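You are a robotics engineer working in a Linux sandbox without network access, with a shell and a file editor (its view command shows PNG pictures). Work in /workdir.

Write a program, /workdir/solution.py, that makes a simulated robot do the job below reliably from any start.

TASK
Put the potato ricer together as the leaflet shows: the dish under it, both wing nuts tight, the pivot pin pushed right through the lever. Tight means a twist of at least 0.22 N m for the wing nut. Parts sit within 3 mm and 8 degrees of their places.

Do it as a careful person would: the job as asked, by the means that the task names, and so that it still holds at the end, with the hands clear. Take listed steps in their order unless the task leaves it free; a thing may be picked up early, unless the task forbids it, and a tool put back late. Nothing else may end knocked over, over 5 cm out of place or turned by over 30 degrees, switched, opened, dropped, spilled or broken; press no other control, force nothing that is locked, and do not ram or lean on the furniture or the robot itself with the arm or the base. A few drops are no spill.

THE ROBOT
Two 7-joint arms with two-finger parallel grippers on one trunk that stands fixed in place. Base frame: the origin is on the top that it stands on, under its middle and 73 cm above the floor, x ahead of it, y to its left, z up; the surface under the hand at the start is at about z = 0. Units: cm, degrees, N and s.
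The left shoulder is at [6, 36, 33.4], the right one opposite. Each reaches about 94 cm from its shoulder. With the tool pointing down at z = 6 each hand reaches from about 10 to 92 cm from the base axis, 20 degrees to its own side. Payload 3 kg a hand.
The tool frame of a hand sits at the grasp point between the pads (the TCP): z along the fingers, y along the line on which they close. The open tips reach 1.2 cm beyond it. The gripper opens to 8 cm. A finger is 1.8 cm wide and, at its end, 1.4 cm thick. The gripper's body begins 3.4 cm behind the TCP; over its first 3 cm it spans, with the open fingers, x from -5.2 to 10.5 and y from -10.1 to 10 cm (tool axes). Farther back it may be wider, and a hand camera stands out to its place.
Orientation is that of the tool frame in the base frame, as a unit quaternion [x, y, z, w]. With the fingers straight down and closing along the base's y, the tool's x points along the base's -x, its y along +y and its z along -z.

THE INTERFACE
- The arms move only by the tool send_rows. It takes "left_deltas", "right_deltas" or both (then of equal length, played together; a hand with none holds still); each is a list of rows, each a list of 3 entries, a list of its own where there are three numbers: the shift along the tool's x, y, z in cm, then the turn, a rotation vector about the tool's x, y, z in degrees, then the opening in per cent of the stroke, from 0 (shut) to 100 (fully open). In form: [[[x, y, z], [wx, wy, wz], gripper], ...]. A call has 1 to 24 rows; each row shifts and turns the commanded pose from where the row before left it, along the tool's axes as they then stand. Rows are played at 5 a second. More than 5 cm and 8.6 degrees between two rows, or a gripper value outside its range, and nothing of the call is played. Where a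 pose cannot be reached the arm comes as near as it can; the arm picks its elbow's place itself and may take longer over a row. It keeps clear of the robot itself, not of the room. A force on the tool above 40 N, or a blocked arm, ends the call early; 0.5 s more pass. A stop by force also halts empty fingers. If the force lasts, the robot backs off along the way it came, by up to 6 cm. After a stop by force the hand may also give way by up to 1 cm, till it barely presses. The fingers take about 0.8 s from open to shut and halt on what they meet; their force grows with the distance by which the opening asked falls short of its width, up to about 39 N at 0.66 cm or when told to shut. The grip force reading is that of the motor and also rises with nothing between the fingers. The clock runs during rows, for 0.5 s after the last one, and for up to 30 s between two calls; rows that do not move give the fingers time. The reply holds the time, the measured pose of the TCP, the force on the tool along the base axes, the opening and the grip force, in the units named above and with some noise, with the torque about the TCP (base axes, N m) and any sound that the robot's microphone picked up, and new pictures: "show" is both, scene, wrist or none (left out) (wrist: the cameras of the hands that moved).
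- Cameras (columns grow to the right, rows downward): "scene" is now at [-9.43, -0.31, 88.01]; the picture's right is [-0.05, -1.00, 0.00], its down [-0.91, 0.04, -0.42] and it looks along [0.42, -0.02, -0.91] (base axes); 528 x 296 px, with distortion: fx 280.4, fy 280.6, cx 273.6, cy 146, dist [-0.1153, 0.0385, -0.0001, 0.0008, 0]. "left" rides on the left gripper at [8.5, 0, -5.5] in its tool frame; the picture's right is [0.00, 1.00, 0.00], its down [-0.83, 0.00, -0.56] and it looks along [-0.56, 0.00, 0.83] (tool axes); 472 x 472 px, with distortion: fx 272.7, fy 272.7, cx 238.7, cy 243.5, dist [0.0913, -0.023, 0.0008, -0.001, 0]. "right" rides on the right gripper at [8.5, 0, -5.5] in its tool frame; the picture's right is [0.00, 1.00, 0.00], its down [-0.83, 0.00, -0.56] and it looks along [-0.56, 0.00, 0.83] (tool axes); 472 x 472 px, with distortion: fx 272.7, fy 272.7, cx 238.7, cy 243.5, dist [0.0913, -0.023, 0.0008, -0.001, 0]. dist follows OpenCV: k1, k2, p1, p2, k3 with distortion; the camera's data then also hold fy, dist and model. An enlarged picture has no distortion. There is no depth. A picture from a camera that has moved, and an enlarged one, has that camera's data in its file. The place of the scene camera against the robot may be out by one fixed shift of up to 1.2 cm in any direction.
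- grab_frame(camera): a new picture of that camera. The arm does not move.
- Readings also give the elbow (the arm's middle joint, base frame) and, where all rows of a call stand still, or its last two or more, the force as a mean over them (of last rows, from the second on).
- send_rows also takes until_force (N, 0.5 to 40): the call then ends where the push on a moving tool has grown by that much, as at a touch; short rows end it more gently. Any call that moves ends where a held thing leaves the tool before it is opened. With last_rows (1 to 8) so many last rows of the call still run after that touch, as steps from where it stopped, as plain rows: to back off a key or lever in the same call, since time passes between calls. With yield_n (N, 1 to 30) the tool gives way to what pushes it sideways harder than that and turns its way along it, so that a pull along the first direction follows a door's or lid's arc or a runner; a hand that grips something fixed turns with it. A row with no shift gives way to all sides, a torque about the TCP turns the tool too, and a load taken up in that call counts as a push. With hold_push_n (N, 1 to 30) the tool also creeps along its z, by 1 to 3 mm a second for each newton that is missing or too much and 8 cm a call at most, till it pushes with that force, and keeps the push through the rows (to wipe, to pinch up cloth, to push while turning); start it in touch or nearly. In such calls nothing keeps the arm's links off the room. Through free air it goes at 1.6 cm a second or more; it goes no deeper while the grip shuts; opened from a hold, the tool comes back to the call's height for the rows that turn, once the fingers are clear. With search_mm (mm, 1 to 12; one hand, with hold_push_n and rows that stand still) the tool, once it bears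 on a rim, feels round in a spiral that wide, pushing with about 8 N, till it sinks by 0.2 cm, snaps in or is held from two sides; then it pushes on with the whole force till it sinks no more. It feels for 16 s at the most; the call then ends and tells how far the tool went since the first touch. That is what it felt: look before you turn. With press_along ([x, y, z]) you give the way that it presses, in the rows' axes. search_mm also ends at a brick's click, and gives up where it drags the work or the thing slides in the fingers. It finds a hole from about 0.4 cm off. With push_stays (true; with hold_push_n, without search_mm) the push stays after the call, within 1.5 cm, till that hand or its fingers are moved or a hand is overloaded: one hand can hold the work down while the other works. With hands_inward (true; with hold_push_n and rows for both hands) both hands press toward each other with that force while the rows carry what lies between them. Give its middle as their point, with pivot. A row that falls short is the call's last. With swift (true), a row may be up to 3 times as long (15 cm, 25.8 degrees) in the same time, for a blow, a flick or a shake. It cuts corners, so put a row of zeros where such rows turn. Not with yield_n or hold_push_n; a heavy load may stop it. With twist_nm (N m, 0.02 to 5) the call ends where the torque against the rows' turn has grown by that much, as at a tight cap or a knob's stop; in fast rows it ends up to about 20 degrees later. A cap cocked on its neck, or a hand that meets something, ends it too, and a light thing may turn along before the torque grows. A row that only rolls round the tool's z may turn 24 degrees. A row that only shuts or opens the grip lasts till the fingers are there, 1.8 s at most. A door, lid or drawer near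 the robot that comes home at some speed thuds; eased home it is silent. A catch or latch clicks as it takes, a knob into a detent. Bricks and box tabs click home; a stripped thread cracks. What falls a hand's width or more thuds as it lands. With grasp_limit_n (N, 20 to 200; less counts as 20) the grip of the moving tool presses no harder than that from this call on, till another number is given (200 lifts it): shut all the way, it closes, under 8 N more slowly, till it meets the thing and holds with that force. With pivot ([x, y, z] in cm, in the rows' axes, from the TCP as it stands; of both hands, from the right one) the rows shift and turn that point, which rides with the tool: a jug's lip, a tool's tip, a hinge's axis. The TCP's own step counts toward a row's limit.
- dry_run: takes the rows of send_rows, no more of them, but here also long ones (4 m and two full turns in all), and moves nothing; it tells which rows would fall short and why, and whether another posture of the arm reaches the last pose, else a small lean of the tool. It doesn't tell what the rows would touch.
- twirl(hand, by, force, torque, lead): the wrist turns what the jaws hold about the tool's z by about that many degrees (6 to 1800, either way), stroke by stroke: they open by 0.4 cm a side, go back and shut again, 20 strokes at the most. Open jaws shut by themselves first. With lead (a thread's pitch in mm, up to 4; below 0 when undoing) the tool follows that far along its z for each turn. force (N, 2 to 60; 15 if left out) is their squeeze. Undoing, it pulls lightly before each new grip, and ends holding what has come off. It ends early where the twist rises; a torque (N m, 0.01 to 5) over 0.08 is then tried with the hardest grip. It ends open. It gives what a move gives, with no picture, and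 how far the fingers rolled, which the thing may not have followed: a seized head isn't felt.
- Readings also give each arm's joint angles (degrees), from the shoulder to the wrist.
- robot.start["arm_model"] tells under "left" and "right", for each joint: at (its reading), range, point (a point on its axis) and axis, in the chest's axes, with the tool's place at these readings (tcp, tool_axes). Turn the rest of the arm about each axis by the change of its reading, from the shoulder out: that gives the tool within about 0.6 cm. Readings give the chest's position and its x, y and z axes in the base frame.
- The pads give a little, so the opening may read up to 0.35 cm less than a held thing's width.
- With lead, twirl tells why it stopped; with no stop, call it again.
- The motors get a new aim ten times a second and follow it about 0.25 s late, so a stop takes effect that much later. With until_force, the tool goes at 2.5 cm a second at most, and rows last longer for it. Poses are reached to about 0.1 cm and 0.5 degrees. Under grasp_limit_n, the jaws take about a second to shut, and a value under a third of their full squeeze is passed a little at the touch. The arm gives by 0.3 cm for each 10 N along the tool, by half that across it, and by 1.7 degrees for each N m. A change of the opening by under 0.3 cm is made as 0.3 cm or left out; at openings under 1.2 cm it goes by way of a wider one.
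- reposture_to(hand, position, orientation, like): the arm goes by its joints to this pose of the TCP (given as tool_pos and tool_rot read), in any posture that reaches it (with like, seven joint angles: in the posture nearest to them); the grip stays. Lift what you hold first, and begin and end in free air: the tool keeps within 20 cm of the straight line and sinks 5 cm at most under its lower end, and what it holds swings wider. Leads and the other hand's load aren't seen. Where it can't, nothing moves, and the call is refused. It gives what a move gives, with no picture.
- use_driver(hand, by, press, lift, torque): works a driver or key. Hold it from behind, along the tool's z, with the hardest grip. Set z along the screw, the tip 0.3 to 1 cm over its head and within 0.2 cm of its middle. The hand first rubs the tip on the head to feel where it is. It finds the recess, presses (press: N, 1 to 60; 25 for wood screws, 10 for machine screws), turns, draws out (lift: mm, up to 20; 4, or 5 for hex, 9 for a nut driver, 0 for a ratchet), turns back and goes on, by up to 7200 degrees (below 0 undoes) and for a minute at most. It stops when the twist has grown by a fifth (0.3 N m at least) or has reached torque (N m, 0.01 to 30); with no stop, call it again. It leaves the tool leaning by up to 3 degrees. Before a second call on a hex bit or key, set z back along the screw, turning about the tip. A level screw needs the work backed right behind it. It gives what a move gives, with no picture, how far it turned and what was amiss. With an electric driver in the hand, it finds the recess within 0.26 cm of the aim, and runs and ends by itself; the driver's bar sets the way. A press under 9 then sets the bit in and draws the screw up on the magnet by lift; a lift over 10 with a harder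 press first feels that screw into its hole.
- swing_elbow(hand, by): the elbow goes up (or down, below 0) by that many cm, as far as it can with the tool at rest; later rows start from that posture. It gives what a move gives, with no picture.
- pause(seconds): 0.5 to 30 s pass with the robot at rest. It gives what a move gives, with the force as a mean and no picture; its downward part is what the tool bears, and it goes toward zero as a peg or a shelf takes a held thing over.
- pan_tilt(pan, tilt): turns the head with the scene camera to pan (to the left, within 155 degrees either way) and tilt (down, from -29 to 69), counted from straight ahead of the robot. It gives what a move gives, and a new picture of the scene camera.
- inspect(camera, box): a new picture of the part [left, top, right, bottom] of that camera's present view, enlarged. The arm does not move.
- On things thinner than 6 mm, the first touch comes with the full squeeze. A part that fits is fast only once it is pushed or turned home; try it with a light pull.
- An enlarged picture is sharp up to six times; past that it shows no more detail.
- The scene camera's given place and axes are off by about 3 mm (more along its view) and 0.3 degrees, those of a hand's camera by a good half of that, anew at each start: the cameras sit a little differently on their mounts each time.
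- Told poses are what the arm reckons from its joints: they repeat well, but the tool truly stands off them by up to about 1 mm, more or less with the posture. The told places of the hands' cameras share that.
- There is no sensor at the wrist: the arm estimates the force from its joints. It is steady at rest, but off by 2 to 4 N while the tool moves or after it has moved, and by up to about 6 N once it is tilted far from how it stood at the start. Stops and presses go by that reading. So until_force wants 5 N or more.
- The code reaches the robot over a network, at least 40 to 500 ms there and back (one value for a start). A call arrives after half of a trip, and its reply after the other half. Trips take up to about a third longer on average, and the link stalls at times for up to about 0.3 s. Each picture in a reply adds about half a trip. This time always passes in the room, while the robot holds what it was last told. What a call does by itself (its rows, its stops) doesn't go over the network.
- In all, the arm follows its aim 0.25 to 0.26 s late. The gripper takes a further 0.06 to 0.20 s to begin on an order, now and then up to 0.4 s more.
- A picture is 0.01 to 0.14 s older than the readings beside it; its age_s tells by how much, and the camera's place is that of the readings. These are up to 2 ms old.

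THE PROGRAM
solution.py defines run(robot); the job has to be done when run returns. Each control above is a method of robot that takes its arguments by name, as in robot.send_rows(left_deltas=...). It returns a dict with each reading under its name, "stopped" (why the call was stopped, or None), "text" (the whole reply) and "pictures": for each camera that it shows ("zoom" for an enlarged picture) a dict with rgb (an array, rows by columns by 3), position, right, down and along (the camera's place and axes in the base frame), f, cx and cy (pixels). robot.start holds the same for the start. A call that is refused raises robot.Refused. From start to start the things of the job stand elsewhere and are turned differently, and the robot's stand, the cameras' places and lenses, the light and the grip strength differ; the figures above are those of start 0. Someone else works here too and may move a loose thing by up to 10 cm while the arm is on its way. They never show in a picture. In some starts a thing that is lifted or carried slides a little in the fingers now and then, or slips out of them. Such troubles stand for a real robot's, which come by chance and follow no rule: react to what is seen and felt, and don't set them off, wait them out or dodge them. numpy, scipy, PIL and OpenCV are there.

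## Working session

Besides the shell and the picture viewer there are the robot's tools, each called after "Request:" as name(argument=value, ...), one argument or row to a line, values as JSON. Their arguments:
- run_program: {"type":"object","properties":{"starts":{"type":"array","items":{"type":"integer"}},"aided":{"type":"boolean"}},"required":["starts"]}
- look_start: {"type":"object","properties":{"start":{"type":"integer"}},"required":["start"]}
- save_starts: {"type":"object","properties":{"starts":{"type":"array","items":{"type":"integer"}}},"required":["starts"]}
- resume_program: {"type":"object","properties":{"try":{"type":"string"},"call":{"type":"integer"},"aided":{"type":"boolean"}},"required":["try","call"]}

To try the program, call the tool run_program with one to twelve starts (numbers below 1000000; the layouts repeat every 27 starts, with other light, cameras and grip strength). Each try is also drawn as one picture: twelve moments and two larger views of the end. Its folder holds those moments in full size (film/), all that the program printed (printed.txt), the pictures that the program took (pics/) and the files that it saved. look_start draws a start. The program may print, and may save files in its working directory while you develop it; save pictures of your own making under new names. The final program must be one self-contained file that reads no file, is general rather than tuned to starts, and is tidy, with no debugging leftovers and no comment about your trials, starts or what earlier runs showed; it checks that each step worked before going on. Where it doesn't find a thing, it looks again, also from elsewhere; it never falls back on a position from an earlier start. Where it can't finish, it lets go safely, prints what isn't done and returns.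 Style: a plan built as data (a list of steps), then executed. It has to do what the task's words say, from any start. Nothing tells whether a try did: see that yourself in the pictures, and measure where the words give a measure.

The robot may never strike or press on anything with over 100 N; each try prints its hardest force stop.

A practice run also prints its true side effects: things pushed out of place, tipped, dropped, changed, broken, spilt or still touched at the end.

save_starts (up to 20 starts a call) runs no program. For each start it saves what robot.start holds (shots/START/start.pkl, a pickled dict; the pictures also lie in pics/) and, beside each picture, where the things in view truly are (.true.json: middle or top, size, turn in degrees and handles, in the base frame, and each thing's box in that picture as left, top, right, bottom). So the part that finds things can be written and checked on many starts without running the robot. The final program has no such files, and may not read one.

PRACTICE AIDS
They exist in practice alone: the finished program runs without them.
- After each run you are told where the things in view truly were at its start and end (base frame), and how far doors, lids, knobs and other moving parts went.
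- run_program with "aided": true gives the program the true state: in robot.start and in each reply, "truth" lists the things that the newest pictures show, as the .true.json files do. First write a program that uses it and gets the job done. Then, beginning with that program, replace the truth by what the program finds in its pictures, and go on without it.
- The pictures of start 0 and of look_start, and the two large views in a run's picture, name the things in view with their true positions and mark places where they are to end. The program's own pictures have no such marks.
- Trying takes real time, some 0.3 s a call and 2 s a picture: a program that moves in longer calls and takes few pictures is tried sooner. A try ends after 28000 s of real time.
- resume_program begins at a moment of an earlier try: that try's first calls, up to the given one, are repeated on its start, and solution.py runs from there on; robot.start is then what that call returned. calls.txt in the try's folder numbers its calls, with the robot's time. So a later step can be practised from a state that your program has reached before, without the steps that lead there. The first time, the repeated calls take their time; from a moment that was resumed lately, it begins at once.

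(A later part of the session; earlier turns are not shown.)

```bash
cd /workdir && cat dev/src/a_geometry.py dev/src/b_models.py
```

```text
"""Assemble the potato ricer. Lengths are in cm, angles in degrees, poses are 4 x 4 matrices."""
import contextlib
import copy
import functools
import itertools
from collections import namedtuple

import cv2
import numpy as np
from scipy.sparse.csgraph import dijkstra
from scipy.spatial import cKDTree
from scipy.spatial.transform import Rotation

X, Y, Z = np.eye(3)


class Trouble(Exception):
    """A step did not go as planned."""


# ---------------------------------------------------------------- poses

def rotation(axis, degrees):
    """Rotation matrices about one axis, for an angle or an array of angles."""
    angle = np.radians(degrees)[..., None, None]
    cross = np.cross(np.eye(3), axis)
    return np.eye(3) + np.sin(angle) * cross + (1 - np.cos(angle)) * (cross @ cross)


def frame(position=(0, 0, 0), axes=np.eye(3)):
    pose = np.eye(4)
    pose[:3, :3], pose[:3, 3] = axes, position
    return pose


def shift(x=0.0, y=0.0, z=0.0):
    return frame((x, y, z))


def turn(axis, degrees):
    return frame(axes=rotation(axis, degrees))


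def flat(x, y, yaw=0.0, z=0.0):
    """An upright pose."""
    return frame((x, y, z), rotation(Z, yaw))


def twist(step):
    """The pose for a shift and a rotation vector."""
    return frame(step[:3], Rotation.from_rotvec(step[3:], degrees=True).as_matrix())


def untwist(pose):
    return np.r_[pose[:3, 3], Rotation.from_matrix(pose[:3, :3]).as_rotvec(degrees=True)]


def inverse(pose):
    return frame(-pose[:3, :3].T @ pose[:3, 3], pose[:3, :3].T)


def carry(pose, points):
    return points @ pose[:3, :3].T + pose[:3, 3]


def yaw_of(pose):
    return np.degrees(np.arctan2(pose[1, 0], pose[0, 0]))


def level(pose):
    """The upright pose on the table that lies under a pose."""
    return flat(pose[0, 3], pose[1, 3], yaw_of(pose))


def tilt_of(pose):
    return np.degrees(np.arccos(np.clip(pose[2, 2], -1, 1)))


def length(vectors):
    return np.linalg.norm(vectors, axis=-1)


def unit(vectors):
    return vectors / np.maximum(length(vectors), 1e-9)[..., None]


def apart(first, second):
    """Distance and angle between two poses."""
    step = untwist(inverse(first) @ second)
    return length(step[:3]), length(step[3:])


def between(first, second, share):
    return first @ twist(untwist(inverse(first) @ second) * share)


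def spaced(low, high, step):
    """The middles of equal pieces, each no longer than step."""
    count = max(1, int(np.ceil(abs(high - low) / step)))
    return low + (np.arange(count) + 0.5) * (high - low) / count


def grid(*ranges):
    return np.stack(np.meshgrid(*ranges, indexing="ij"), -1).reshape(-1, len(ranges))


def segment(start, end, step):
    """Points along a straight edge, each with the edge's direction."""
    start, end = np.asarray(start, float), np.asarray(end, float)
    size = max(length(end - start), 1e-9)
    points = start + spaced(0, size, step)[:, None] * (end - start) / size
    return np.hstack([points, np.broadcast_to((end - start) / size, points.shape)])


def circle(radius, height, step):
    angle = spaced(0, 2 * np.pi, min(step / radius, 0.5))
    cos, sin, zero = np.cos(angle), np.sin(angle), 0 * angle
    return np.stack([radius * cos, radius * sin, zero + height, -sin, cos, zero], -1)


def clip_rays(start, way, normals, limits):
    """The stretch of each ray start + t * way, t in 0..1, that lies behind all the planes."""
    rate = way @ normals.T
    rate = np.where(np.abs(rate) < 1e-9, 1e-9, rate)
    cut = (limits - start @ normals.T) / rate
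    return (np.where(rate < 0, cut, 0).max(-1).clip(0), np.where(rate > 0, cut, 1).min(-1).clip(None, 1))


# ---------------------------------------------------------------- shapes

class Prism:
    """A convex outline, counter-clockwise, drawn out along z."""

    def __init__(self, outline, bottom, top, paint, pose=np.eye(4)):
        self.corners = np.array(outline, float)
        self.bottom, self.top, self.paint, self.pose = bottom, top, paint, pose
        sides = unit(np.roll(self.corners, -1, 0) - self.corners)
        walls = np.c_[sides[:, 1], -sides[:, 0], 0 * sides[:, 0]]
        self.normals = np.vstack([walls, Z, -Z])
        self.limits = np.r_[(walls[:, :2] * self.corners).sum(1), top, -bottom]

    def edges(self, eye, step):
        found = []
        for (x, y), (u, v) in zip(self.corners, np.roll(self.corners, -1, 0)):
            found += [segment((x, y, z), (u, v, z), step) for z in (self.bottom, self.top)]
            found.append(segment((x, y, self.bottom), (x, y, self.top), step))
        return np.vstack(found)

    def hit(self, start, way, grow):
        first, last = clip_rays(start, way, self.normals, self.limits + grow)
        return first <= last

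    def skin(self, step):
        low, high = self.corners.min(0), self.corners.max(0)
        cap = grid(spaced(low[0], high[0], step), spaced(low[1], high[1], step), [self.top])
        rim = self.edges(None, step)[:, :3]
        rim = rim[rim[:, 2] == self.top]
        walls = [rim - Z * drop for drop in spaced(0, self.top - self.bottom, step)]
        return np.vstack([cap[self.hit(cap, 0 * cap, 0.01)], rim] + walls)


class Tube:
    """A cylinder about z, hollow if it has an inner radius, widening by flare for each cm up."""

    def __init__(self, inner, outer, bottom, top, paint, pose=np.eye(4), flare=0.0):
        self.inner, self.outer, self.bottom, self.top = inner, outer, bottom, top
        self.paint, self.pose, self.flare = paint, pose, flare

    def widening(self, z):
        return self.flare * (z - self.bottom)

    def edges(self, eye, step):
        found = [circle(radius + self.widening(z), z, step)
                 for radius in {self.inner, self.outer} - {0} for z in (self.bottom, self.top)]
        share = (self.outer + self.widening(eye[2])) / max(length(eye[:2]), 1e-6)
        for side in (-1, 1) if abs(share) < 1 else ():
            angle = np.arctan2(eye[1], eye[0]) + side * np.arccos(share)
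            ray = np.array([np.cos(angle), np.sin(angle), 0])
            ends = [ray * (self.outer + self.widening(z)) + Z * z for z in (self.bottom, self.top)]
            found.append(segment(*ends, step))
        return np.vstack(found)

    def hit(self, start, way, grow):
        first, last = clip_rays(start, way, np.array([Z, -Z]), np.array([self.top, -self.bottom]) + grow)
        nearest = -(start * way)[:, :2].sum(1) / np.maximum((way[:, :2] ** 2).sum(1), 1e-9)
        points = start + np.array([first, last, np.clip(nearest, first, last)])[..., None] * way
        radius = length(points[..., :2]) - self.widening(points[..., 2])
        return ((first <= last) & (radius.min(0) <= self.outer + grow)
                & (radius.max(0) >= (self.inner - grow if self.inner else 0)))

    def skin(self, step):
        rings = [(self.outer + self.widening(z), z) for z in spaced(self.bottom, self.top, step)]
        rings += [(radius + self.widening(self.top), self.top) for radius in spaced(self.inner, self.outer, step)]
        return np.vstack([circle(radius, z, step)[:, :3] for radius, z in rings])


def block(xs, ys, zs, paint=None, pose=np.eye(4)):
    return Prism([(xs[0], ys[0]), (xs[1], ys[0]), (xs[1], ys[1]), (xs[0], ys[1])], *zs, paint, pose)


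def octagon(width, bottom, top, paint, pose=np.eye(4)):
    angle = np.radians(22.5 + 45 * np.arange(8))
    return Prism(np.c_[np.cos(angle), np.sin(angle)] * width / 2 / np.cos(angle[0]), bottom, top, paint, pose)


def touches(shapes, start, way, grow):
    """Which of the rays start + t * way, t in 0..1, meet one of the shapes, grown by grow."""
    met = np.zeros(len(start), bool)
    for shape in shapes:
        met |= shape.hit(carry(inverse(shape.pose), start), way @ shape.pose[:3, :3], grow)
    return met


class Model:
    """The shapes of a part in its own frame, and the rims of its holes as (radius, pose)."""

    def __init__(self, shapes, holes=(), symmetry=1):
        self.shapes, self.holes, self.symmetry = shapes, holes, symmetry
        skins = [carry(shape.pose, shape.skin(0.7)) for shape in shapes]
        self.cloud = np.vstack(skins)
        self.paints = np.repeat([shape.paint for shape in shapes], [len(skin) for skin in skins])
        self.low, self.high = self.cloud.min(0), self.cloud.max(0)
        self.middle = (self.low + self.high) / 2
        self.radius = length(self.cloud[:, :2]).max()
        around = grid(*[spaced(-self.radius - 2, self.radius + 2, max(0.7, self.radius / 8))] * 2, [0])
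        gaps = cKDTree(self.cloud * (1, 1, 0)).query(around)[0]
        self.surroundings = around[(gaps > 1.2) & (gaps < 2.2)]

    def moved(self, pose, symmetry=1):
        """The same part, described in another frame."""
        shapes = [copy.copy(shape) for shape in self.shapes]
        for shape in shapes:
            shape.pose = pose @ shape.pose
        return Model(shapes, [(radius, pose @ rim) for radius, rim in self.holes], symmetry)

    def edges(self, eye, step):
        """Points and directions of the edges that can be seen from eye."""
        found = [(pose, circle(radius, 0, step), ()) for radius, pose in self.holes]
        found += [(shape.pose, shape.edges(carry(inverse(shape.pose), eye), step),
                   [other for other in self.shapes if other is not shape]) for shape in self.shapes]
        points, directions = [], []
        for pose, edge, others in found:
            where = carry(pose, edge[:, :3])
            bare = ~touches(others, where, 0 * where, 0.015)
            points.append(where[bare])
            directions.append(edge[bare, 3:] @ pose[:3, :3].T)
        points, directions = np.vstack(points), np.vstack(directions)
        seen = ~touches(self.shapes, points, eye - points, -0.02)
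        return points[seen], directions[seen]


def joined(models, symmetry=1):
    return Model([shape for model in models for shape in model.shapes],
                 [hole for model in models for hole in model.holes], symmetry)


# ---------------------------------------------------------------- the kit

POST = 7.0
SHOULDER_HEIGHT = 15.8
STUD_HEIGHT = 18.4
POSTS = [shift(-POST), shift(POST)]
ALONG_X = turn(Y, 90)
PIVOT = shift(0, 5.1, 3.7)
LEVER_EYE = shift(0, 9.05, 0.9)
WING = [(0.62, 1), (0.9, 0), (1.8, 0.75), (1.8, 1.7), (1.55, 2), (1.15, 2)]

MODELS = {
    "stand": Model(
        [block((-9.42, 9.42), (-5.67, 5.67), (0.08, 1.42), "red"), Tube(4.2, 4.55, 1.42, 1.8, "red")]
        + [Tube(0, 0.6, 1.42, SHOULDER_HEIGHT, "steel", post) for post in POSTS]
        + [Tube(0, 0.37, SHOULDER_HEIGHT, STUD_HEIGHT - 0.1, "steel", post) for post in POSTS], symmetry=2),
    "post": Model([Tube(0, 0.6, 10, SHOULDER_HEIGHT, "steel"),
                   Tube(0, 0.37, SHOULDER_HEIGHT, STUD_HEIGHT - 0.1, "steel")],
                  [(0.29, shift(z=STUD_HEIGHT))], symmetry=0),
    "dish": Model([Tube(3.6, 3.85, 0, 4.3, "blue", flare=0.267), Tube(0, 3.8, 0, 0.5, "blue")],
                  [(3.53, shift(z=0.5))], symmetry=0),
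    "spacer": Model([Tube(0.68, 1.17, 0, 5.5, "black")], symmetry=0),
    "cradle": Model(
        [Tube(4.1, 4.77, 0, 0.97, "red"), Tube(3.42, 4.2, 0, 0.3, "red")]
        + [Tube(0.68, 1.38, 0, 0.97, "red", post) for post in POSTS]
        + [block(xs, (-0.98, 0.98), (0, 0.97), "red") for xs in ((-6, -4.6), (4.6, 6))], symmetry=2),
    "sieve": Model([Tube(3.72, 3.99, 0, 1.97, "steel"), Tube(0, 3.9, 0, 0.3, "steel")], symmetry=0),
    "barrel": Model([Tube(3.37, 3.63, 0, 5.97, "steel")], symmetry=0),
    "plunger": Model([Tube(0, 3.27, 0, 1, "white"), Tube(0, 0.6, 1, 10.7, "steel"),
                      Tube(0, 0.38, 10.7, 10.9, "steel")], symmetry=0),
    "bridge": Model(
        [block((-8.5, 8.5), (-1.29, 1.29), (0, 1), "red"), block((-1.17, 1.17), (-5.7, 6.4), (0, 1), "red"),
         block((-1.17, 1.17), (-5.7, -4.5), (1, 2.8), "red"), block((-1.17, 1.17), (4.2, 6.4), (1, 2.8), "red"),
         block((-1.17, 1.17), (6.07, 6.4), (2.8, 3.6), "red"),
         Tube(0.45, 1.1, 0.45, 1.17, "red", PIVOT @ ALONG_X), Tube(0, 1.1, -1.45, -0.45, "red", PIVOT @ ALONG_X)]
        + [block(xs, (-5.7, -4.5), (2.8, 4.1), "red") for xs in ((-1.17, -0.45), (0.45, 1.17))],
        [(0.68, shift(z=1))] + [(0.46, post @ shift(z=1)) for post in POSTS]),
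    "nut": Model([Tube(0.43, 0.92, 0, 1, "steel")]
                 + [Prism(WING, -0.24, 0.24, "steel", turn(Z, yaw) @ turn(X, 90)) for yaw in (0, 180)], symmetry=2),
    "lever": Model([block((-1.2, 1.2), (-9.85, -3.3), (0, 1.8), "black"),
                    block((-0.4, 0.4), (-3.3, 8.5), (0, 1.8), "steel"),
                    Tube(0.45, 0.9, -0.4, 0.4, "steel", LEVER_EYE @ ALONG_X)]),
    "pin": Model([octagon(2, 0, 2.2, "brass", shift(z=1) @ ALONG_X),
                  Tube(0, 0.385, -2.3, 0, "steel", shift(z=1) @ ALONG_X)]),
    "leaflet": Model([block((-21, 21), (0, 30.5), (0, 0.3), "print", turn(X, 60))]),
}
MODELS["posts"] = joined([MODELS["post"].moved(post) for post in POSTS], symmetry=2)

# The turn that brings a part that is the same either way up on to itself.
FLIPS = {"spacer": shift(z=5.5) @ turn(X, 180), "barrel": shift(z=5.97) @ turn(X, 180),
         "lever": shift(z=1.8) @ turn(Y, 180)}

# How a part may lie after a fall: its turn from upright, and its symmetry about the vertical then.
TIPPED = {"spacer": [(turn(Y, 90), 2)], "barrel": [(turn(Y, 90), 2)], "plunger": [(turn(Y, 105.4), 1)],
          "pin": [(turn(Y, 90), 8)], "lever": [(turn(Y, 90), 1)],
          "nut": [(turn(X, 90) @ turn(Z, roll), 1) for roll in (0, -22, 22)]}

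# Where the fingers close on a part: how much the grip is disliked, the turn about z, the point after that turn, the
# lean about x, the width that the fingers meet along y, and their opening before.
GRIPS = {
    "dish": [(0, 0, (0, 4.72, 3.7), -14, 0.45, 2.5)],
    "spacer": [(0, 0, (0, 0, 5.1), 0, 2.32, 4.2)],
    "cradle": [(abs(yaw) / 8, yaw, (0, 4.1, 1.3), 0, 1.2, 3.2) for yaw in (0, -25, 25, -50, 50)],
    "sieve": [(0, 0, (0, 3.85, 2.1), 0, 0.33, 2.0)],
    "barrel": [(0, 0, (0, 3.5, 5.4), 0, 0.35, 2.0), (20, 0, (0, 0, 5.4), 0, 7.26, 8.0)],
    "plunger": [(0, 0, (0, 0, 10), 0, 1.15, 3.4), (10, 0, (0, 0, 7.5), 0, 1.15, 3.4)],
    "bridge": [(0, 90, (-2.8, 0, 1.35), 0, 2.32, 4.2), (2, 90, (2.7, 0, 1.75), 0, 2.32, 4.2),
               (12, 90, (-5.1, 0, 2.6), 0, 2.32, 4.2)]
              + [(cost, 0, (side * x, 0, 1.35), 0, 2.58, 4.4)
                 for cost, x in ((4, 2.9), (7, 4.6), (20, 7.3)) for side in (-1, 1)],
    "nut": [(0, 0, (0, 0, 1.35), 0, 1.8, 4.4), (8, 90, (0, 0, 1.35), 0, 3.6, 5.4)],
    "lever": [(0, 90, (0.3, 0, 1.5), 0, 0.78, 3.0), (8, 90, (-4.6, 0, 1.5), 0, 2.4, 4.4),
              (16, 90, (5, 0, 1.5), 0, 0.78, 3.0)] + [(20, 90, (-5.5, 0, 0.9), lean, 1.8, 4.0) for lean in (-90, 90)],
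    "pin": [(0, 0, (1.3, 0, 1.35), 0, 2.0, 4.0), (10, 90, (0, 0.1, 1.35), 0, 4.6, 6.4)],
}


@functools.lru_cache(None)
def attitudes(name):
    """The ways in which a part can rest on the table, upright first: its pose and its model in a level frame."""
    found = [(np.eye(4), MODELS[name])]
    for pose, symmetry in TIPPED.get(name, []):
        points = carry(pose, MODELS[name].edges(1e3 * pose[0, :3], 0.1)[0])
        low, high = points.min(0), points.max(0)
        pose = shift(*-(low + high)[:2] / 2, -low[2]) @ pose
        found.append((pose, MODELS[name].moved(pose, symmetry)))
    return found
```

```bash
cd /workdir && cat dev/src/c_arm.py dev/src/d_space.py
```

```text
# ---------------------------------------------------------------- the arms' geometry

SIDES = ("left", "right")
MIRROR = {"left": np.array([1.0, -1.0, 1.0]), "right": np.ones(3)}
SHOULDER = np.array([6.0, -36.0, 33.4])
UPPER_ARM = np.array([8.25, 0, 31.6])
FOREARM = np.array([-8.25, 0, 38.4])
WRIST = np.array([-8.8, 0, 20.7])
JOINT_LOW = np.array([-164, -99, -164, 6, -164, -33, -209.0])
JOINT_HIGH = np.array([164, 99, 164, 174, 164, 179, 119.0])
FULL_OPENING = 8.0
DOWN = turn(Y, 180)
MOUNT = frame((8.5, 0, -5.5), np.array([[0, 1, 0], [-0.8268, 0, -0.5625], [-0.5625, 0, 0.8268]]).T)

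# Balls that cover each link, as (x, y, z, radius) in the link's frame.
LINK_BALLS = [np.array(balls, float) for balls in (
    [(0, 0, -19, 6.5), (0, -1.5, -11, 6.5), (0, 1.5, -11, 6.5), (0, -6.5, -1, 6.7), (0, 6.5, -1, 6.7)],
    [(0, -3, 8, 7), (0, 3, 8, 7), (0, 0, 17, 6.5)],
    [(-5, -2, -7, 7), (-5, 2, -7, 7), (0, -5.5, 0, 6.5), (0, 5.5, 0, 6.5)],
    [(-6, -2, 5, 7), (-6, 2, 5, 7), (-8.25, 0, 14, 6.5)],
    [(0, -2, -17, 6.5), (0, 2, -17, 6.5), (0, -6, -9, 5.5), (0, 6, -9, 5.5), (0, -7, 0, 5.5), (0, 7, 0, 5.5)],
    [(0, 0, 0, 6), (-8.8, 0, -2, 6), (-8.8, 0, 5, 5.5)],
    [(0, -6, -7, 5.5), (0, 6, -7, 5.5), (0, 0, -7, 6), (8.5, 0, -7, 3), (0, -3.5, -1, 4), (0, 3.5, -1, 4)])]
BALL_RADII = np.vstack(LINK_BALLS)[:, 3]
COLUMN, LIMB, FOREARM_BALLS = slice(0, 8), slice(8, -6), slice(15, -6)
HAND_BOXES = [((-2.1, 2.1), (-10.2, 10.2), (-5, -3.4)), ((-3.2, 3.2), (-10.3, 10.3), (-10.5, -5)),
              ((-5.3, 0), (-1.8, 1.8), (-8, -4.3)), ((7.6, 10.9), (-1.5, 1.5), (-8.2, -4.7)),
              ((3, 8.5), (-1.2, 1.2), (-10, -6.3)), ((-4.5, 4.5), (-4.5, 4.5), (-17, -10.5)),
              ((-2.5, 2.5), (-10, 10), (-15.7, -11.3))]
FINGER_BOXES = [(0.95, 1.45, (-0.7, 1.2)), (1.05, 2.0, (-1.5, -0.7)), (1.1, 2.7, (-3.4, -1.5))]
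HEAD = np.array([-10.0, 0, 88, 12])

# The mast of the head, facing ahead, and the feet of the arms.
FIXTURES = Model(
    [Tube(0, 4.8, 0, 3.2, None), Tube(0, 3.7, 3.2, 8.6, None), block((-10.5, 7.3), (-2.5, 2.5), (8.6, 10.8)),
     block((-1.6, 1.6), (-1.6, 1.6), (0, 55), pose=shift(-0.3, 0, 10.6) @ turn(Y, -9))]
    + [shape for y in (-36, 36) for shape in (
        Tube(0, 7, 0, 12, None, shift(6, y)), block((-9.5, 11), (y - 9.9, y + 9.9), (0, 2.5)),
        block((-9, 7), (y - 7.5, y + 7.5), (2.5, 9)))])


def finger_boxes(opening):
    return [((-half, half), sorted((side * opening / 2, side * (opening / 2 + thick))), zs)
            for side in (-1, 1) for half, thick, zs in FINGER_BOXES]


def link_frames(joints):
    """Origins and axes of the seven links of a right arm; the last is the tool frame."""
    axes = list(itertools.accumulate(
        (rotation(axis, joints[..., index]) for index, axis in enumerate((Z, Y, Z, Y, Z, Y, Z))), np.matmul))
    elbow = SHOULDER + axes[2] @ UPPER_ARM
    wrist = elbow + axes[3] @ FOREARM
    shoulder = np.broadcast_to(SHOULDER, elbow.shape)
    return [shoulder, shoulder, elbow, elbow, wrist, wrist, wrist + axes[5] @ WRIST], axes


def mirrored(side, pose):
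    signs = np.r_[MIRROR[side], 1]
    return pose * signs * signs[:, None]


def tool_pose(side, joints):
    origins, axes = link_frames(joints)
    return mirrored(side, frame(origins[-1], axes[-1]))


def ball_centres(side, joints):
    return MIRROR[side] * np.concatenate(
        [origin[..., None, :] + balls[:, :3] @ np.swapaxes(axes, -1, -2)
         for origin, axes, balls in zip(*link_frames(joints), LINK_BALLS)], -2)


def joint_margin(joints):
    return np.minimum(joints - JOINT_LOW, JOINT_HIGH - joints).min(-1)


def postures(side, pose, rolls=np.arange(-207.0, 119, 3)):
    """All the postures that reach a pose, sampled over the angle of the last joint."""
    pose = mirrored(side, pose)
    hand = pose[:3, :3] @ rotation(Z, -rolls)
    span = np.einsum("nij,ni->nj", hand, SHOULDER - pose[:3, 3] + hand @ WRIST)
    upper, fore = length(UPPER_ARM), length(FOREARM)
    cosine = (length(span) ** 2 - upper ** 2 - fore ** 2) / (2 * upper * fore)
    bend = np.degrees(np.arccos(cosine.clip(-1, 1)) + np.arctan2(UPPER_ARM[0], UPPER_ARM[2])
                      - np.arctan2(FOREARM[0], FOREARM[2]))
    back = -(FOREARM + UPPER_ARM @ rotation(Y, bend))
    sine = -span[:, 1] / back[:, 0]
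    possible = (np.abs(cosine) < 1) & (np.abs(sine) <= 1)
    found = []
    for flip, lean in itertools.product((1, -1), repeat=2):
        cos = flip * np.sqrt(1 - sine.clip(-1, 1) ** 2)
        spin = np.degrees(np.arctan2(sine, cos))
        pitch = np.degrees(np.arctan2(back[:, 0] * cos, back[:, 2]) - np.arctan2(span[:, 0], span[:, 2]))
        pitch = (pitch + 90) % 360 - 90
        arm = hand @ rotation(Y, -pitch) @ rotation(Z, -spin) @ rotation(Y, -bend)
        first = np.degrees([np.arctan2(lean * arm[:, 1, 2], lean * arm[:, 0, 2]),
                            lean * np.arccos(arm[:, 2, 2].clip(-1, 1)),
                            np.arctan2(lean * arm[:, 2, 1], -lean * arm[:, 2, 0])])
        found.append(np.c_[first.T, bend, spin, pitch, rolls][possible])
    found = np.vstack(found)
    return found[joint_margin(found) > 0]


# ---------------------------------------------------------------- room to move

REST = np.array([0.3, -71.5, -13.2, 132.7, -6, 132.5, 20.4])
HAND_MARGIN = 0.35
ARM_MARGIN = 1.5
ROUTE_MARGIN = 3.0
JOINT_MARGIN = 7.0
WALL_BEHIND_LEAFLET = 18.0
CLEAR_HEIGHT = 25.0

Way = namedtuple("Way", "cost poses posture")


def cheapest(options):
    return min(filter(None, options), key=lambda option: option.cost, default=None)


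class Thing:
    """A part of the kit, and where it was last seen or put."""

    def __init__(self, name, pose, model=None):
        self.name, self.model, self.pose = name, model or MODELS[name], pose
        self.fitted = self.lost = False

    def cloud(self):
        return carry(self.pose, self.model.cloud)

    def alike(self, pose):
        """The poses in which the part is placed just as it is in this one."""
        return [pose @ turn(Z, yaw) for yaw in range(0, 360, 360 // (self.model.symmetry or 18))]

    def nearest(self, pose, to):
        """Of the poses that are like this one, the one nearest to another."""
        yaw = yaw_of(inverse(pose) @ to)
        period = 360 / (self.model.symmetry or 3600)
        return pose @ turn(Z, period * round(yaw / period))


class Room:
    """What is known of the table and of the arms."""

    def __init__(self):
        self.things = []
        self.clutter = self.unusable = np.zeros((0, 3))
        self.joints = {}
        self.mishaps = []

    def named(self, name):
        return [thing for thing in self.things if thing.name == name]

    @property
    def stand(self):
        return self.named("stand")[0]

    def put(self, thing, pose):
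        """Note where a part is; what was taken for clutter there was the part itself."""
        thing.pose, thing.lost = pose, False
        self.clutter = self.clutter[cKDTree(thing.cloud()[:, :2]).query(self.clutter[:, :2])[0] > 2.2]

    def move_stand(self, change):
        for thing in self.things:
            if thing.fitted or thing.name == "stand":
                thing.pose = change @ thing.pose

    def loose(self):
        return [thing for thing in self.things if thing.name in GRIPS and not thing.fitted]

    def present(self, *but):
        return [thing for thing in self.things if not thing.lost and thing not in but]

    def wall_gap(self, points):
        """The wall is taken to stand close behind the leaflet."""
        gaps = [WALL_BEHIND_LEAFLET - carry(inverse(leaflet.pose), points)[..., 1]
                for leaflet in self.named("leaflet")]
        return gaps[0] if gaps else np.full(points.shape[:-1], np.inf)

    def screens(self, eye):
        """Balls that cover what of the arms may hide something from a camera."""
        balls = np.vstack([np.c_[ball_centres(side, self.joints[side]), BALL_RADII] for side in SIDES])
        return balls[length(balls[:, :3] - eye) > balls[:, 3] + 12]


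def other(side):
    return SIDES[1 - SIDES.index(side)]


def ball_gap(centres, radii, others, other_radii):
    return (length(centres[..., :, None, :] - others[..., None, :, :]) - radii[:, None] - other_radii).min((-1, -2))


def corners(boxes):
    return np.array([corner for box in boxes for corner in itertools.product(*box)])


def tip_height(pose, opening):
    return carry(pose, corners(finger_boxes(opening)))[:, 2].min()


def box_gap(boxes, points):
    """Distance from each point to the nearest of some axis-parallel boxes."""
    boxes = np.array(boxes)
    return length(np.maximum(boxes[..., 0] - points[:, None], points[:, None] - boxes[..., 1]).clip(0)).min(1)


class Space:
    """The room that one arm has while the other one rests, or stays where it is."""

    def __init__(self, room, side, skip=(), other_rests=True):
        self.room, self.side = room, side
        self.points = np.vstack([room.clutter, FIXTURES.cloud] + [thing.cloud() for thing in room.present(*skip)])
        self.tree = cKDTree(self.points)
        joints = REST if other_rests else room.joints[other(side)]
        self.balls = np.vstack([HEAD, np.c_[ball_centres(other(side), joints), BALL_RADII]])

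    def point_gap(self, points):
        """Distance of points from the table, the wall and the things."""
        things = self.tree.query(points, distance_upper_bound=16)[0]
        return np.minimum(things, np.minimum(points[..., 2], self.room.wall_gap(points)))

    def hand_gap(self, pose, opening):
        boxes = HAND_BOXES + finger_boxes(opening)
        body = carry(pose, corners(HAND_BOXES))
        near = self.points[self.tree.query_ball_point(carry(pose, -6 * Z), 19)]
        robot = box_gap(boxes, carry(inverse(pose), self.balls[:, :3])) - self.balls[:, 3]
        return min(box_gap(boxes, carry(inverse(pose), near)).min(initial=5), robot.min() - 0.5,
                   body[:, 2].min(), self.room.wall_gap(body).min(), 5 if tip_height(pose, opening) > 0 else 0)

    def arm_gap(self, joints, whole=False):
        """Room left in each posture for the arm, or for the whole of arm and hand."""
        centres = ball_centres(self.side, joints)
        free, far = (slice(8, None), slice(15, None)) if whole else (LIMB, FOREARM_BALLS)
        room = (self.point_gap(centres[..., free, :]) - BALL_RADII[free]).min(-1)
        robot = ball_gap(centres[..., free, :], BALL_RADII[free], self.balls[:, :3], self.balls[:, 3])
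        own = ball_gap(centres[..., far, :], BALL_RADII[far], centres[..., COLUMN, :], BALL_RADII[COLUMN])
        return np.minimum(room, np.minimum(robot, own + ARM_MARGIN))

    def own_hand_gap(self, pose, joints):
        """Room between the hand and its own arm's column, in each posture."""
        column = carry(inverse(pose), ball_centres(self.side, joints)[:, COLUMN].reshape(-1, 3))
        return (box_gap(HAND_BOXES, column).reshape(len(joints), -1) - BALL_RADII[COLUMN]).min(1)

    def follow(self, poses, opening):
        """The best way to go through tool poses in straight lines, or None."""
        chain, margin, hand = [], np.inf, np.inf
        for pose in poses[::-1]:
            hand = min(hand, self.hand_gap(pose, opening))
            if hand < HAND_MARGIN:
                return None
        for pose in poses:
            found = postures(self.side, pose)
            found = found[joint_margin(found) > JOINT_MARGIN]
            if not len(found):
                return None
            if chain:
                jumps = length(chain[-1][:, None] - found)
                found = found[jumps.argmin(1)]
                size, angle = apart(poses[len(chain) - 1], pose)
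                margin = np.where(jumps.min(1) < 20 + 5 * size + 1.5 * angle, margin, 0)
            chain.append(found)
            margin = np.minimum(margin, joint_margin(found))
        elbow = link_frames(chain[0])[0][2][:, 2]
        cost = (np.clip(30 - margin, 0, None) ** 2 / 25 + np.clip(52 - elbow, 0, None) / 2
                + np.abs(chain[0][:, [0, 2, 4]]).sum(1) / 30 + 4 * np.clip(1.5 - hand, 0, None) ** 2)
        cost += np.abs(chain[0] - self.room.joints[self.side]).max(1) / 30 + self.bad_luck(poses[-1])
        order = [index for index in np.argsort(cost) if margin[index] > JOINT_MARGIN]
        keep = order[:8] + order[8::1 + len(order) // 16]
        if not keep:
            return None
        gap = np.min([np.minimum(self.arm_gap(found[keep]), self.own_hand_gap(pose, found[keep]))
                      for pose, found in zip(poses, chain)], 0)
        cost = np.where(gap > ARM_MARGIN, cost[keep] + np.clip(6 - gap, 0, None) ** 2 / 2, np.inf)
        return Way(cost.min(), poses, chain[0][keep[cost.argmin()]]) if np.isfinite(cost.min()) else None

    def bad_luck(self, pose):
        """An extra cost for a pose like one in which this hand has failed before."""
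        return 15 * sum(side == self.side and np.less(apart(pose, failed), (2.5, 25)).all()
                        for side, failed in self.room.mishaps)

    def from_above(self, ends, hover, opening):
        """The best way down to one of some tool poses, by way of a pose that much higher; or None."""
        ways = []
        for end in ends:
            poses = [shift(z=hover) @ end, end]
            way = self.follow(poses, opening)
            if way:
                higher = shift(z=max(hover + 3, CLEAR_HEIGHT - end[2, 3])) @ end
                ways += [way._replace(cost=way.cost + 5), self.follow([higher] + poses, opening)]
        return cheapest(ways)

    def sweep_gap(self, joints, load):
        """Room left in each posture for the arm, the hand and the points of what it holds."""
        gap = self.arm_gap(joints, whole=True)
        if len(load):
            origins, axes = link_frames(joints)
            local = load * MIRROR[self.side]
            held = (origins[-1][:, None] + local @ np.swapaxes(axes[-1], 1, 2)) * MIRROR[self.side]
            column = ball_centres(self.side, joints)[:, COLUMN]
            none = np.zeros(len(load))
            gap = np.minimum.reduce([gap, self.point_gap(held).min(1), ball_gap(held, none, column, BALL_RADII[COLUMN]),
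                                     ball_gap(held, none, self.balls[:, :3], self.balls[:, 3])])
        return gap

    def leg_is_clear(self, start, end, load):
        """Whether the joints can go straight from start to end, the tool staying near its own straight line."""
        travel = np.abs(end - start).max()
        share = np.linspace(0, 1, 3 + int(travel / 5))
        joints = start + share[:, None] * (end - start)
        tool = link_frames(joints)[0][-1]
        straying = length(tool - tool[0] - share[:, None] * (tool[-1] - tool[0])).max()
        if straying > 16 or tool[:, 2].min() < min(tool[0, 2], tool[-1, 2]) - 3.5:
            return False
        gap = self.sweep_gap(joints, load)
        wanted = np.minimum(ROUTE_MARGIN, np.minimum(gap[0] + share * travel / 15,
                                                     gap[-1] + (1 - share) * travel / 15) - 0.3)
        return bool((gap >= wanted).all())

    def waypoints(self, start, end, load):
        """Postures in free air that lie roughly between two others."""
        found = [REST]
        base = SHOULDER * MIRROR[self.side]
        for share, rise, pull in itertools.product((0, 0.33, 0.67, 1), (0, 10, 20), (0, 0.4, 0.8)):
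            joints = start + share * (end - start)
            pose = tool_pose(self.side, joints)
            out = (pose[:3, 3] - base) * (1, 1, 0)
            options = postures(self.side, frame(unit(out) * (45 - length(out)) * pull + rise * Z) @ pose)
            options = options[joint_margin(options) > JOINT_MARGIN]
            if len(options):
                found.append(options[length(options - joints).argmin()])
        found += [joints + share * (REST - joints) for joints in (start, end, (start + end) / 2) for share in (0.3, 0.6)]
        return np.array(found)

    def shortest(self, nodes, load):
        """The way from the first posture to the second, by way of the others, with the least travel; or None."""
        price = np.abs(nodes[:, None] - nodes).max(-1) + 40
        clear = set()
        for _ in range(600):
            before = dijkstra(price, indices=0, return_predecessors=True)[1]
            if before[1] < 0:
                break
            path = [1]
            while path[0]:
                path.insert(0, before[path[0]])
            legs = list(zip(path, path[1:]))
            for leg in legs[-1:] + legs[:-1]:
                if leg not in clear and not self.leg_is_clear(*nodes[list(leg)], load):
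                    price[leg] = np.inf
                    break
                clear.add(leg)
            else:
                return nodes[path[1:]]
        return None

    def route(self, start, end, load):
        """The postures by way of which the arm gets from start to end."""
        chance = np.random.default_rng(int(np.abs(start).sum() * 10))
        usual = self.waypoints(start, end, load)
        for extra in (0, 30, 60, 60):
            strays = [joints + chance.normal(0, spread, (extra, 7)) for joints in (start, end) for spread in (8, 22)]
            nodes = np.vstack([usual] + strays)
            nodes = nodes[(joint_margin(nodes) > JOINT_MARGIN) & (self.sweep_gap(nodes, load) > ROUTE_MARGIN)]
            found = self.shortest(np.vstack([start, end, nodes]), load)
            if found is not None:
                return found
        raise Trouble(f"no free way for the {self.side} arm")
```

```bash
cd /workdir && cat dev/src/e_view.py dev/src/f_find.py
```

```text
# ---------------------------------------------------------------- pictures

class View:
    """A picture, its camera, and what of the robot stands in its way."""

    def __init__(self, picture, pose=None, balls=np.zeros((0, 4)), hand=()):
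        self.rgb = picture["rgb"].astype(np.float32)
        axes = np.array([picture[key] for key in ("right", "down", "along")]).T
        self.pose = frame(picture["position"], axes) if pose is None else pose
        self.focus = np.array([picture["f"], picture.get("fy", picture["f"])])
        self.centre = np.array([picture["cx"], picture["cy"]])
        self.distortion = picture.get("dist")
        self.size = np.array(self.rgb.shape[1::-1])
        self.blank = self.rgb.max(-1) < 0
        self.balls, self.hand = balls, hand
        self.maps = {}

    @property
    def eye(self):
        return self.pose[:3, 3]

    def scale(self, point):
        """Pixels to the cm at a point."""
        return self.focus[0] / max(1.0, (point - self.eye) @ self.pose[:3, 2])

    def project(self, points):
        local = (points - self.eye) @ self.pose[:3, :3]
        slopes = local[..., :2] / np.maximum(local[..., 2:], 1e-3)
        if self.distortion is not None:
            square = np.minimum((slopes ** 2).sum(-1, keepdims=True), 2.5)
            slopes = slopes * (1 + self.distortion[0] * square + self.distortion[1] * square ** 2)
        return self.centre + self.focus * slopes

    def read(self, image, pixels):
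        """The values of a map of this picture at the nearest pixels."""
        pixels = np.rint(pixels).astype(int).clip(0, self.size - 1)
        return image[pixels[..., 1], pixels[..., 0]]

    def sample(self, pixels):
        pixels = pixels.astype(np.float32)
        return cv2.remap(self.rgb, pixels[..., 0], pixels[..., 1], cv2.INTER_LINEAR, borderMode=cv2.BORDER_REPLICATE)

    def shows(self, points, things=()):
        """Which points lie in the picture, with neither the robot nor one of the things before them."""
        pixels = self.project(points)
        seen = ((pixels >= 3) & (pixels <= self.size - 4)).all(-1) & ~self.read(self.blank, pixels)
        rays = self.eye - points
        for x, y, z, radius in self.balls:
            share = ((((x, y, z) - points) * rays).sum(-1) / (rays ** 2).sum(-1)).clip(0, 1)
            seen &= length(points + share[:, None] * rays - (x, y, z)) > radius
        seen &= ~touches(self.hand, points, rays, 0)
        for thing in things:
            seen &= ~touches(thing.model.shapes, carry(inverse(thing.pose), points), rays @ thing.pose[:3, :3], -0.02)
        return seen

    def open(self):
        """The pixels through which the table is not hidden by the robot."""
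        if "open" not in self.maps:
            pixels = grid(*(np.arange(0, size, 4) + 1.5 for size in self.size[::-1]))[:, ::-1]
            seen = self.shows(self.on_table(pixels)).reshape(len(range(0, self.size[1], 4)), -1)
            self.maps["open"] = seen.repeat(4, 0).repeat(4, 1)[:self.size[1], :self.size[0]]
        return self.maps["open"]

    def on_table(self, pixels):
        rays = np.c_[(pixels - self.centre) / self.focus, np.ones(len(pixels))] @ self.pose[:3, :3].T
        return self.eye + rays * (self.eye[2] / np.maximum(-rays[:, 2:], 1e-3))

    def grain(self, blur):
        """The direction of the edge at each pixel as a complex number of twice its angle, near 0 where there is none."""
        blur = max(0.8, round(2 * blur) / 2)
        if blur not in self.maps:
            width = min(2.5, 0.5 + 0.4 * blur)
            smooth = cv2.GaussianBlur(self.rgb, (0, 0), width)
            slope = cv2.Sobel(smooth, cv2.CV_32F, 1, 0) + 1j * cv2.Sobel(smooth, cv2.CV_32F, 0, 1)
            steep = np.sqrt((np.abs(slope) ** 2).sum(-1)) + 1e-3
            ridge = (steep - 0.8 * cv2.GaussianBlur(steep, (0, 0), 3.5 * width)).clip(0) ** 2
            floor = (1.2 * np.median(steep[~self.blank][::7]) + 8 / width) ** 2
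            grain = (slope ** 2).sum(-1) / steep ** 2 * ridge / (ridge + floor) * ~self.blank
            grain = cv2.GaussianBlur(grain.real, (0, 0), 0.6 * blur) + 1j * cv2.GaussianBlur(grain.imag, (0, 0), 0.6 * blur)
            self.maps[blur] = grain / np.hypot(np.abs(grain), 0.45 * width / blur)
        return self.maps[blur]

    def paint(self, name):
        """Which pixels could be of this colour."""
        if name not in self.maps:
            red, green, blue = np.moveaxis(np.log(cv2.GaussianBlur(self.rgb, (0, 0), 1) + 10), -1, 0)
            shrink = 1 / self.scale(self.on_table(self.size[None] / 2)[0])
            coarse = cv2.resize(self.rgb.max(-1).clip(0, 255).astype(np.uint8), None, fx=shrink, fy=shrink)
            bright = np.maximum(red, blue) - np.log(cv2.resize(cv2.medianBlur(coarse, 13), tuple(self.size)) + 10.0)
            grey = (np.abs(red - green - 0.05) < 0.25) & (np.abs(blue - green + 0.2) < 0.28)
            busy = cv2.blur(np.abs(self.grain(1)), (int(7 / shrink),) * 2) > 0.12
            self.maps.update(red=red - green > 0.5, blue=blue - red > 0.05, black=grey & (bright < -0.55),
                             brass=(blue - green < -0.7) & (red - green < 0.5), steel=grey,
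                             white=grey & (bright > -0.1), print=grey & busy)
        return self.maps[name]

    def covered(self, things, grow):
        """The pixels taken up by things, and those within grow cm of them."""
        mask = np.zeros(self.blank.shape, np.uint8)
        for thing in things:
            width = 1 + int(2 * grow * self.scale(thing.pose[:3, 3]))
            for shape in thing.model.shapes:
                pixels = self.project(carry(thing.pose @ shape.pose, shape.edges(1e3 * Z, 0.7)[:, :3]))
                hull = cv2.convexHull(pixels.clip(-5e3, 5e3).round().astype(np.int32))
                cv2.fillConvexPoly(mask, hull, 1)
                cv2.polylines(mask, [hull], True, 1, width)
        return mask > 0


def plan_view(tiles, low, high, scale):
    """Pictures taken from one place, joined into one that looks straight down on the table from there."""
    eye = tiles[0].eye
    columns, rows = np.arange(high[1], low[1], -1 / scale), np.arange(high[0], low[0], -1 / scale)
    view = View(dict(rgb=np.zeros((len(rows), len(columns), 3)), position=eye, right=-Y, down=-X, along=-Z,
                     f=scale * eye[2], cx=(high[1] - eye[1]) * scale, cy=(high[0] - eye[0]) * scale),
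                balls=tiles[0].balls, hand=tiles[0].hand)
    weights = np.zeros(view.blank.shape, np.float32)
    for tile in tiles:
        tile_lens, own_lens = (np.array([[each.focus[0], 0, each.centre[0]], [0, each.focus[1], each.centre[1]], Z])
                               for each in (tile, view))
        warp = tile_lens @ tile.pose[:3, :3].T @ view.pose[:3, :3] @ np.linalg.inv(own_lens)
        pixels = grid(*(np.arange(size) for size in tile.blank.shape)).reshape(*tile.blank.shape, 2)
        ramp = np.minimum(pixels, np.array(tile.blank.shape) - 1 - pixels).min(-1).clip(0, 25).astype(np.float32)
        rgb, weight = (cv2.warpPerspective(image, warp, tuple(view.size), flags=cv2.INTER_LINEAR | cv2.WARP_INVERSE_MAP)
                       for image in (tile.rgb, ramp))
        shared = (weights > 0) & (weight > 0)
        if shared.sum() > 200:
            rgb *= np.median(view.rgb[shared] / weights[shared, None] / (rgb[shared] + 0.5), axis=0)
        view.rgb += weight[..., None] * rgb
        weights += weight
    view.low, view.high = np.array(low), np.array(high)
    view.rgb /= np.maximum(weights, 1e-6)[..., None]
    view.blank = cv2.dilate(np.uint8(weights == 0), np.ones((7, 7))) > 0
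    return view


# ---------------------------------------------------------------- fitting a part to a picture

class Outline:
    """The edges of a thing that a picture can show."""

    def __init__(self, view, thing, others=(), spacing=5):
        self.view = view
        self.scale = view.scale(carry(thing.pose, thing.model.middle))
        points, directions = thing.model.edges(carry(inverse(thing.pose), view.eye), max(0.1, spacing / self.scale))
        seen = view.shows(carry(thing.pose, points), [each for each in others if each is not thing])
        self.points, self.directions = points[seen], directions[seen]
        self.share = seen.sum() / max(1, len(seen))

    def project(self, pose):
        """Pixels, unit normals and weights of the edge points; edges that run along the view count little."""
        pixels = self.view.project(carry(pose, self.points))
        along = (self.view.project(carry(pose, self.points + 0.01 * self.directions)) - pixels) / 0.01
        return pixels, unit(along)[:, ::-1] * (1, -1), np.minimum(1, length(along) / self.scale)

    def agreement(self, pose, blur=1.0, shifts=np.zeros((1, 3))):
        """How well the picture's edges follow the outline, from 0 to 1, for each shift of the pose."""
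        _, normals, weights = self.project(pose)
        pixels = self.view.project(carry(pose, self.points) + shifts[:, None])
        found = self.view.read(self.view.grain(blur), pixels)
        return (found @ (weights * (normals[:, 0] - 1j * normals[:, 1]) ** 2)).real / max(weights.sum(), 1e-6)

    def search(self, pose, reach):
        """The best pose within a reach along the part's x, y and z and in degrees about its z."""
        arc = np.radians(length(self.points[:, :2]).max())
        reach = np.multiply(reach, (1, 1, 1, arc))
        while True:
            step = max(reach.max() / 7, 1.2 / self.scale)
            *offsets, arcs = [step * np.arange(-count, count + 1) for count in np.round(reach / step)]
            shifts = grid(*offsets) @ pose[:3, :3].T
            turned = [pose @ turn(Z, yaw) for yaw in arcs / arc]
            scores = np.array([self.agreement(each, 0.7 * step * self.scale, shifts) for each in turned])
            which, where = np.unravel_index(scores.argmax(), scores.shape)
            pose = frame(shifts[where]) @ turned[which]
            if step < max(0.08, 2.5 / self.scale):
                return pose
            reach = np.minimum(reach, 1.5 * step)

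    def crossings(self, pose, stride):
        """Where the picture has edges across each edge point, in cm, and how clear they are."""
        pixels, normals, weights = self.project(pose)
        across = np.arange(-9, 10)[:, None] * stride * self.scale * normals[:, None]
        profile = sum(self.view.sample(pixels[:, None] + across + side * normals[:, None, ::-1] * (1, -1))
                      for side in (-2, -1, 0, 1, 2)) / 5
        slope = length(profile[:, 2:] - profile[:, :-2])
        before, here, after = slope[:, :-2], slope[:, 1:-1], slope[:, 2:]
        places = np.arange(-7, 8) + ((after - before) / np.maximum(4 * here - 2 * before - 2 * after, 1e-6)).clip(-0.5, 0.5)
        floor = 3 * np.percentile(slope, 25) + 2
        clear = here ** 2 / (here ** 2 + floor ** 2) * np.sqrt(here / (here.max(1, keepdims=True) + 1e-6))
        rates = np.array([((self.view.project(carry(pose @ twist(0.01 * step), self.points)) - pixels) * normals).sum(1)
                          for step in np.eye(6)]).T / 0.01 / self.scale
        return places * stride, clear * ((here >= before) & (here > after)), weights, rates

    def refine(self, pose, expected, doubt):
        """The pose that fits best, given the standard deviations of the expected one."""
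        stride = max(0.018, 0.7 / self.scale)
        prior = np.diag(1 / np.square(doubt))
        for widths in ((5, 4, 3, 3), (3, 2.5, 2, 2, 1.6, 1.6)):
            places, clear, weights, rates = self.crossings(pose, stride)
            offset, step = untwist(inverse(expected) @ pose), np.zeros(6)
            for width in widths:
                votes = clear * np.exp(-0.5 * ((places - (rates @ step)[:, None]) / (width * stride)) ** 2)
                total = votes.sum(1) + 1e-9
                trust = weights * total / (total + 0.15) * 15 / len(weights) / (1.5 * stride) ** 2
                information = rates.T @ (trust[:, None] * rates)
                step = np.linalg.solve(information + prior,
                                       rates.T @ (trust * (votes * places).sum(1) / total) - prior @ offset)
            pose = pose @ twist(step)
        return pose


# ---------------------------------------------------------------- finding parts

ON_TABLE = np.array([1, 1, 0.15, 0.3, 0.3, 6])
LEAST_SCORE = {"leaflet": 0.5, "pin": 0.12, "nut": 0.1}
CLUTTER_HEIGHT = 7.0
SMALL = 2.5


def fit(view, thing, others, reach, doubt):
    """The thing's pose in a picture, and how well the picture bears it out, from 0 to 1."""
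    model, trial = thing.model, Thing(thing.name, thing.pose, thing.model)
    for settle in (lambda: outline.search(trial.pose, reach), lambda: outline.refine(trial.pose, thing.pose, doubt)):
        outline = Outline(view, trial, [each for each in others if each is not thing])
        if len(outline.points) < 8:
            return thing.pose, 0.0
        trial.pose = settle()
    points = trial.cloud()
    seen = view.shows(points, [each for each in others if each is not thing] + [trial])
    colours = [view.read(view.paint(paint), view.project(points[seen & (model.paints == paint)]))
               for paint in {shape.paint for shape in model.shapes[:2]}]
    colour = min([each.mean() for each in colours if len(each)], default=0.5)
    return trial.pose, (outline.agreement(trial.pose, 0.8 + 0.03 * outline.scale)[0]
                        * min(1, 0.2 + 1.5 * colour) * min(1, 0.4 + outline.share))


def scan(view, model, known, count):
    """The poses on the table where a plan view looks most like the top of a part."""
    scale = view.scale(np.zeros(3))
    step = max(model.radius / 14, 2 / scale)
    points, directions = model.edges(1e3 * Z, 2.5 * step)
    top = ~touches(model.shapes, points + 0.1 * Z, 0 * points + 99 * Z, 0.02) & (np.abs(directions[:, 2]) < 0.9)
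    points, directions = points[top], directions[top]
    patch = model.cloud[model.paints == model.paints[0]]
    patch = patch[::1 + len(patch) // 16]
    bare = view.open() & ~view.covered(known, 0.2)
    grain, painted = view.grain(0.7 * step * scale) * bare, view.paint(model.paints[0]) & bare
    detail = np.abs(view.grain(1)) * bare
    spots = grid(*(np.arange(low, high, step) for low, high in zip(view.low, view.high)), [0])
    pixels, size = view.project(spots + model.middle[2] * Z), (int(2 * model.radius * scale),) * 2
    busy, coloured = (view.read(cv2.boxFilter(np.float32(each), -1, size, normalize=False), pixels) / scale
                      for each in (detail, painted))
    sweep = 360 / model.symmetry if model.symmetry else 1
    yaws = spaced(0, sweep, np.degrees(1.7 * step / model.radius))
    likely = (busy > 0.3 * len(points) * step) & (coloured > model.radius * scale / 2)
    spots = spots[likely]
    if model.radius < SMALL:
        ring = view.read(detail, view.project(circle(model.radius + 1, 0, 1)[:, :3] + spots[:, None])).mean(1)
        spots = spots[np.argsort(-busy[likely] * (1 - ring) ** 8)[:100000 // len(yaws)]]
    scores = np.zeros((len(spots), len(yaws)))
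    for index, yaw in enumerate(yaws):
        edge, ahead, inside, outside = (each @ rotation(Z, yaw).T for each in (
            points, points + 0.01 * directions, patch, model.surroundings[::2]))
        likely = view.read(painted, view.project(inside + spots[:, None])).mean(1) > 0.25
        here = spots[likely, None]
        pixels = view.project(edge + here)
        along = unit(view.project(ahead + here) - pixels)
        match = (view.read(grain, pixels) * (along[..., 1] + 1j * along[..., 0]) ** 2).real.mean(1)
        around = 1 - view.read(detail, view.project(outside + here)).mean(1)
        scores[likely, index] = match / (0.4 + 0.6 * view.read(bare, pixels).mean(1)) * around ** (6 / model.radius)
    poses = []
    while len(poses) < count and scores.size and scores.max() > 0:
        where, which = np.unravel_index(scores.argmax(), scores.shape)
        poses.append(flat(*spots[where, :2], yaws[which]))
        turned = np.abs((yaws - yaws[which] + sweep / 2) % sweep - sweep / 2)
        scores[np.ix_(length(spots - spots[where]) < model.radius, (turned < 60) | (model.symmetry != 1))] = 0
    return poses, step


def isolation(view, thing, known):
    """How bare the table is round a thing, from 0 to 1."""
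    band = view.covered([thing], 2) & ~view.covered([thing, *known], 0.7) & view.open()
    return 1 - np.abs(view.grain(1)[band]).sum() / (1 + band.sum())


def overlaps(thing, others):
    gaps = cKDTree(np.vstack([MAST[:1, :3]] + [each.cloud() for each in others])[:, :2]).query(thing.cloud()[:, :2])[0]
    return (gaps < 0.5).mean() > 0.25


def find(view, name, known, count=5):
    """Where a plan view may show a part on the table, apart from the known things: (score, pose) for each place."""
    model, found = MODELS[name], []
    poses, step = scan(view, model, known, count)
    reach = (1.5 * step, 1.5 * step, 0, np.degrees(2 * step / model.radius) * bool(model.symmetry))
    for pose in poses:
        pose, score = fit(view, Thing(name, pose), known, reach, ON_TABLE)
        if not overlaps(Thing(name, pose), known):
            found.append((score * isolation(view, Thing(name, pose), known) ** min(3, 12 / model.radius), level(pose)))
    return found


def identify(views, name, known):
    """The place that the views bear out best for a part, or None."""
    score, pose = max((each for view in views for each in find(view, name, known)),
                      key=lambda each: each[0], default=(0, None))
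    print("identify", name, round(score, 2), None if pose is None else (pose[:2, 3], round(yaw_of(pose))))  # DEBUG
    return pose if score > LEAST_SCORE.get(name, 0.22) else None


def chart(views, things):
    """Points that stand for whatever else is on the table, and the spots where nothing can be put down."""
    xs, ys = np.arange(-10.0, 76), np.arange(-90.0, 91)
    cells = grid(xs, ys, [0])
    plain, busy, beside = np.zeros((3, len(cells)), bool)
    for view in views:
        marked = (np.abs(view.grain(1)) > 0.6) | ~view.paint("steel") | view.paint("black")
        seen, pixels = view.shows(cells), view.project(cells)
        known = view.covered(things, 1.8)
        marked = view.read(cv2.blur(np.float32(marked & ~known & view.open()), (19, 19)) > 0.12, pixels)
        known = view.read(known, pixels)
        plain |= seen & ~marked & ~known
        busy |= seen & marked & ~known
        beside |= seen & view.read(view.covered([each for each in things if each.name != "leaflet"], 1.8), pixels)
    busy = cv2.morphologyEx(np.uint8(busy & ~plain).reshape(len(xs), -1), cv2.MORPH_OPEN, np.ones((3, 3))).ravel() > 0
    clutter = [cells[busy] + height * Z for height in np.arange(CLUTTER_HEIGHT, 0, -2)]
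    return np.vstack(clutter), cells[busy | ~(plain | beside)]
```

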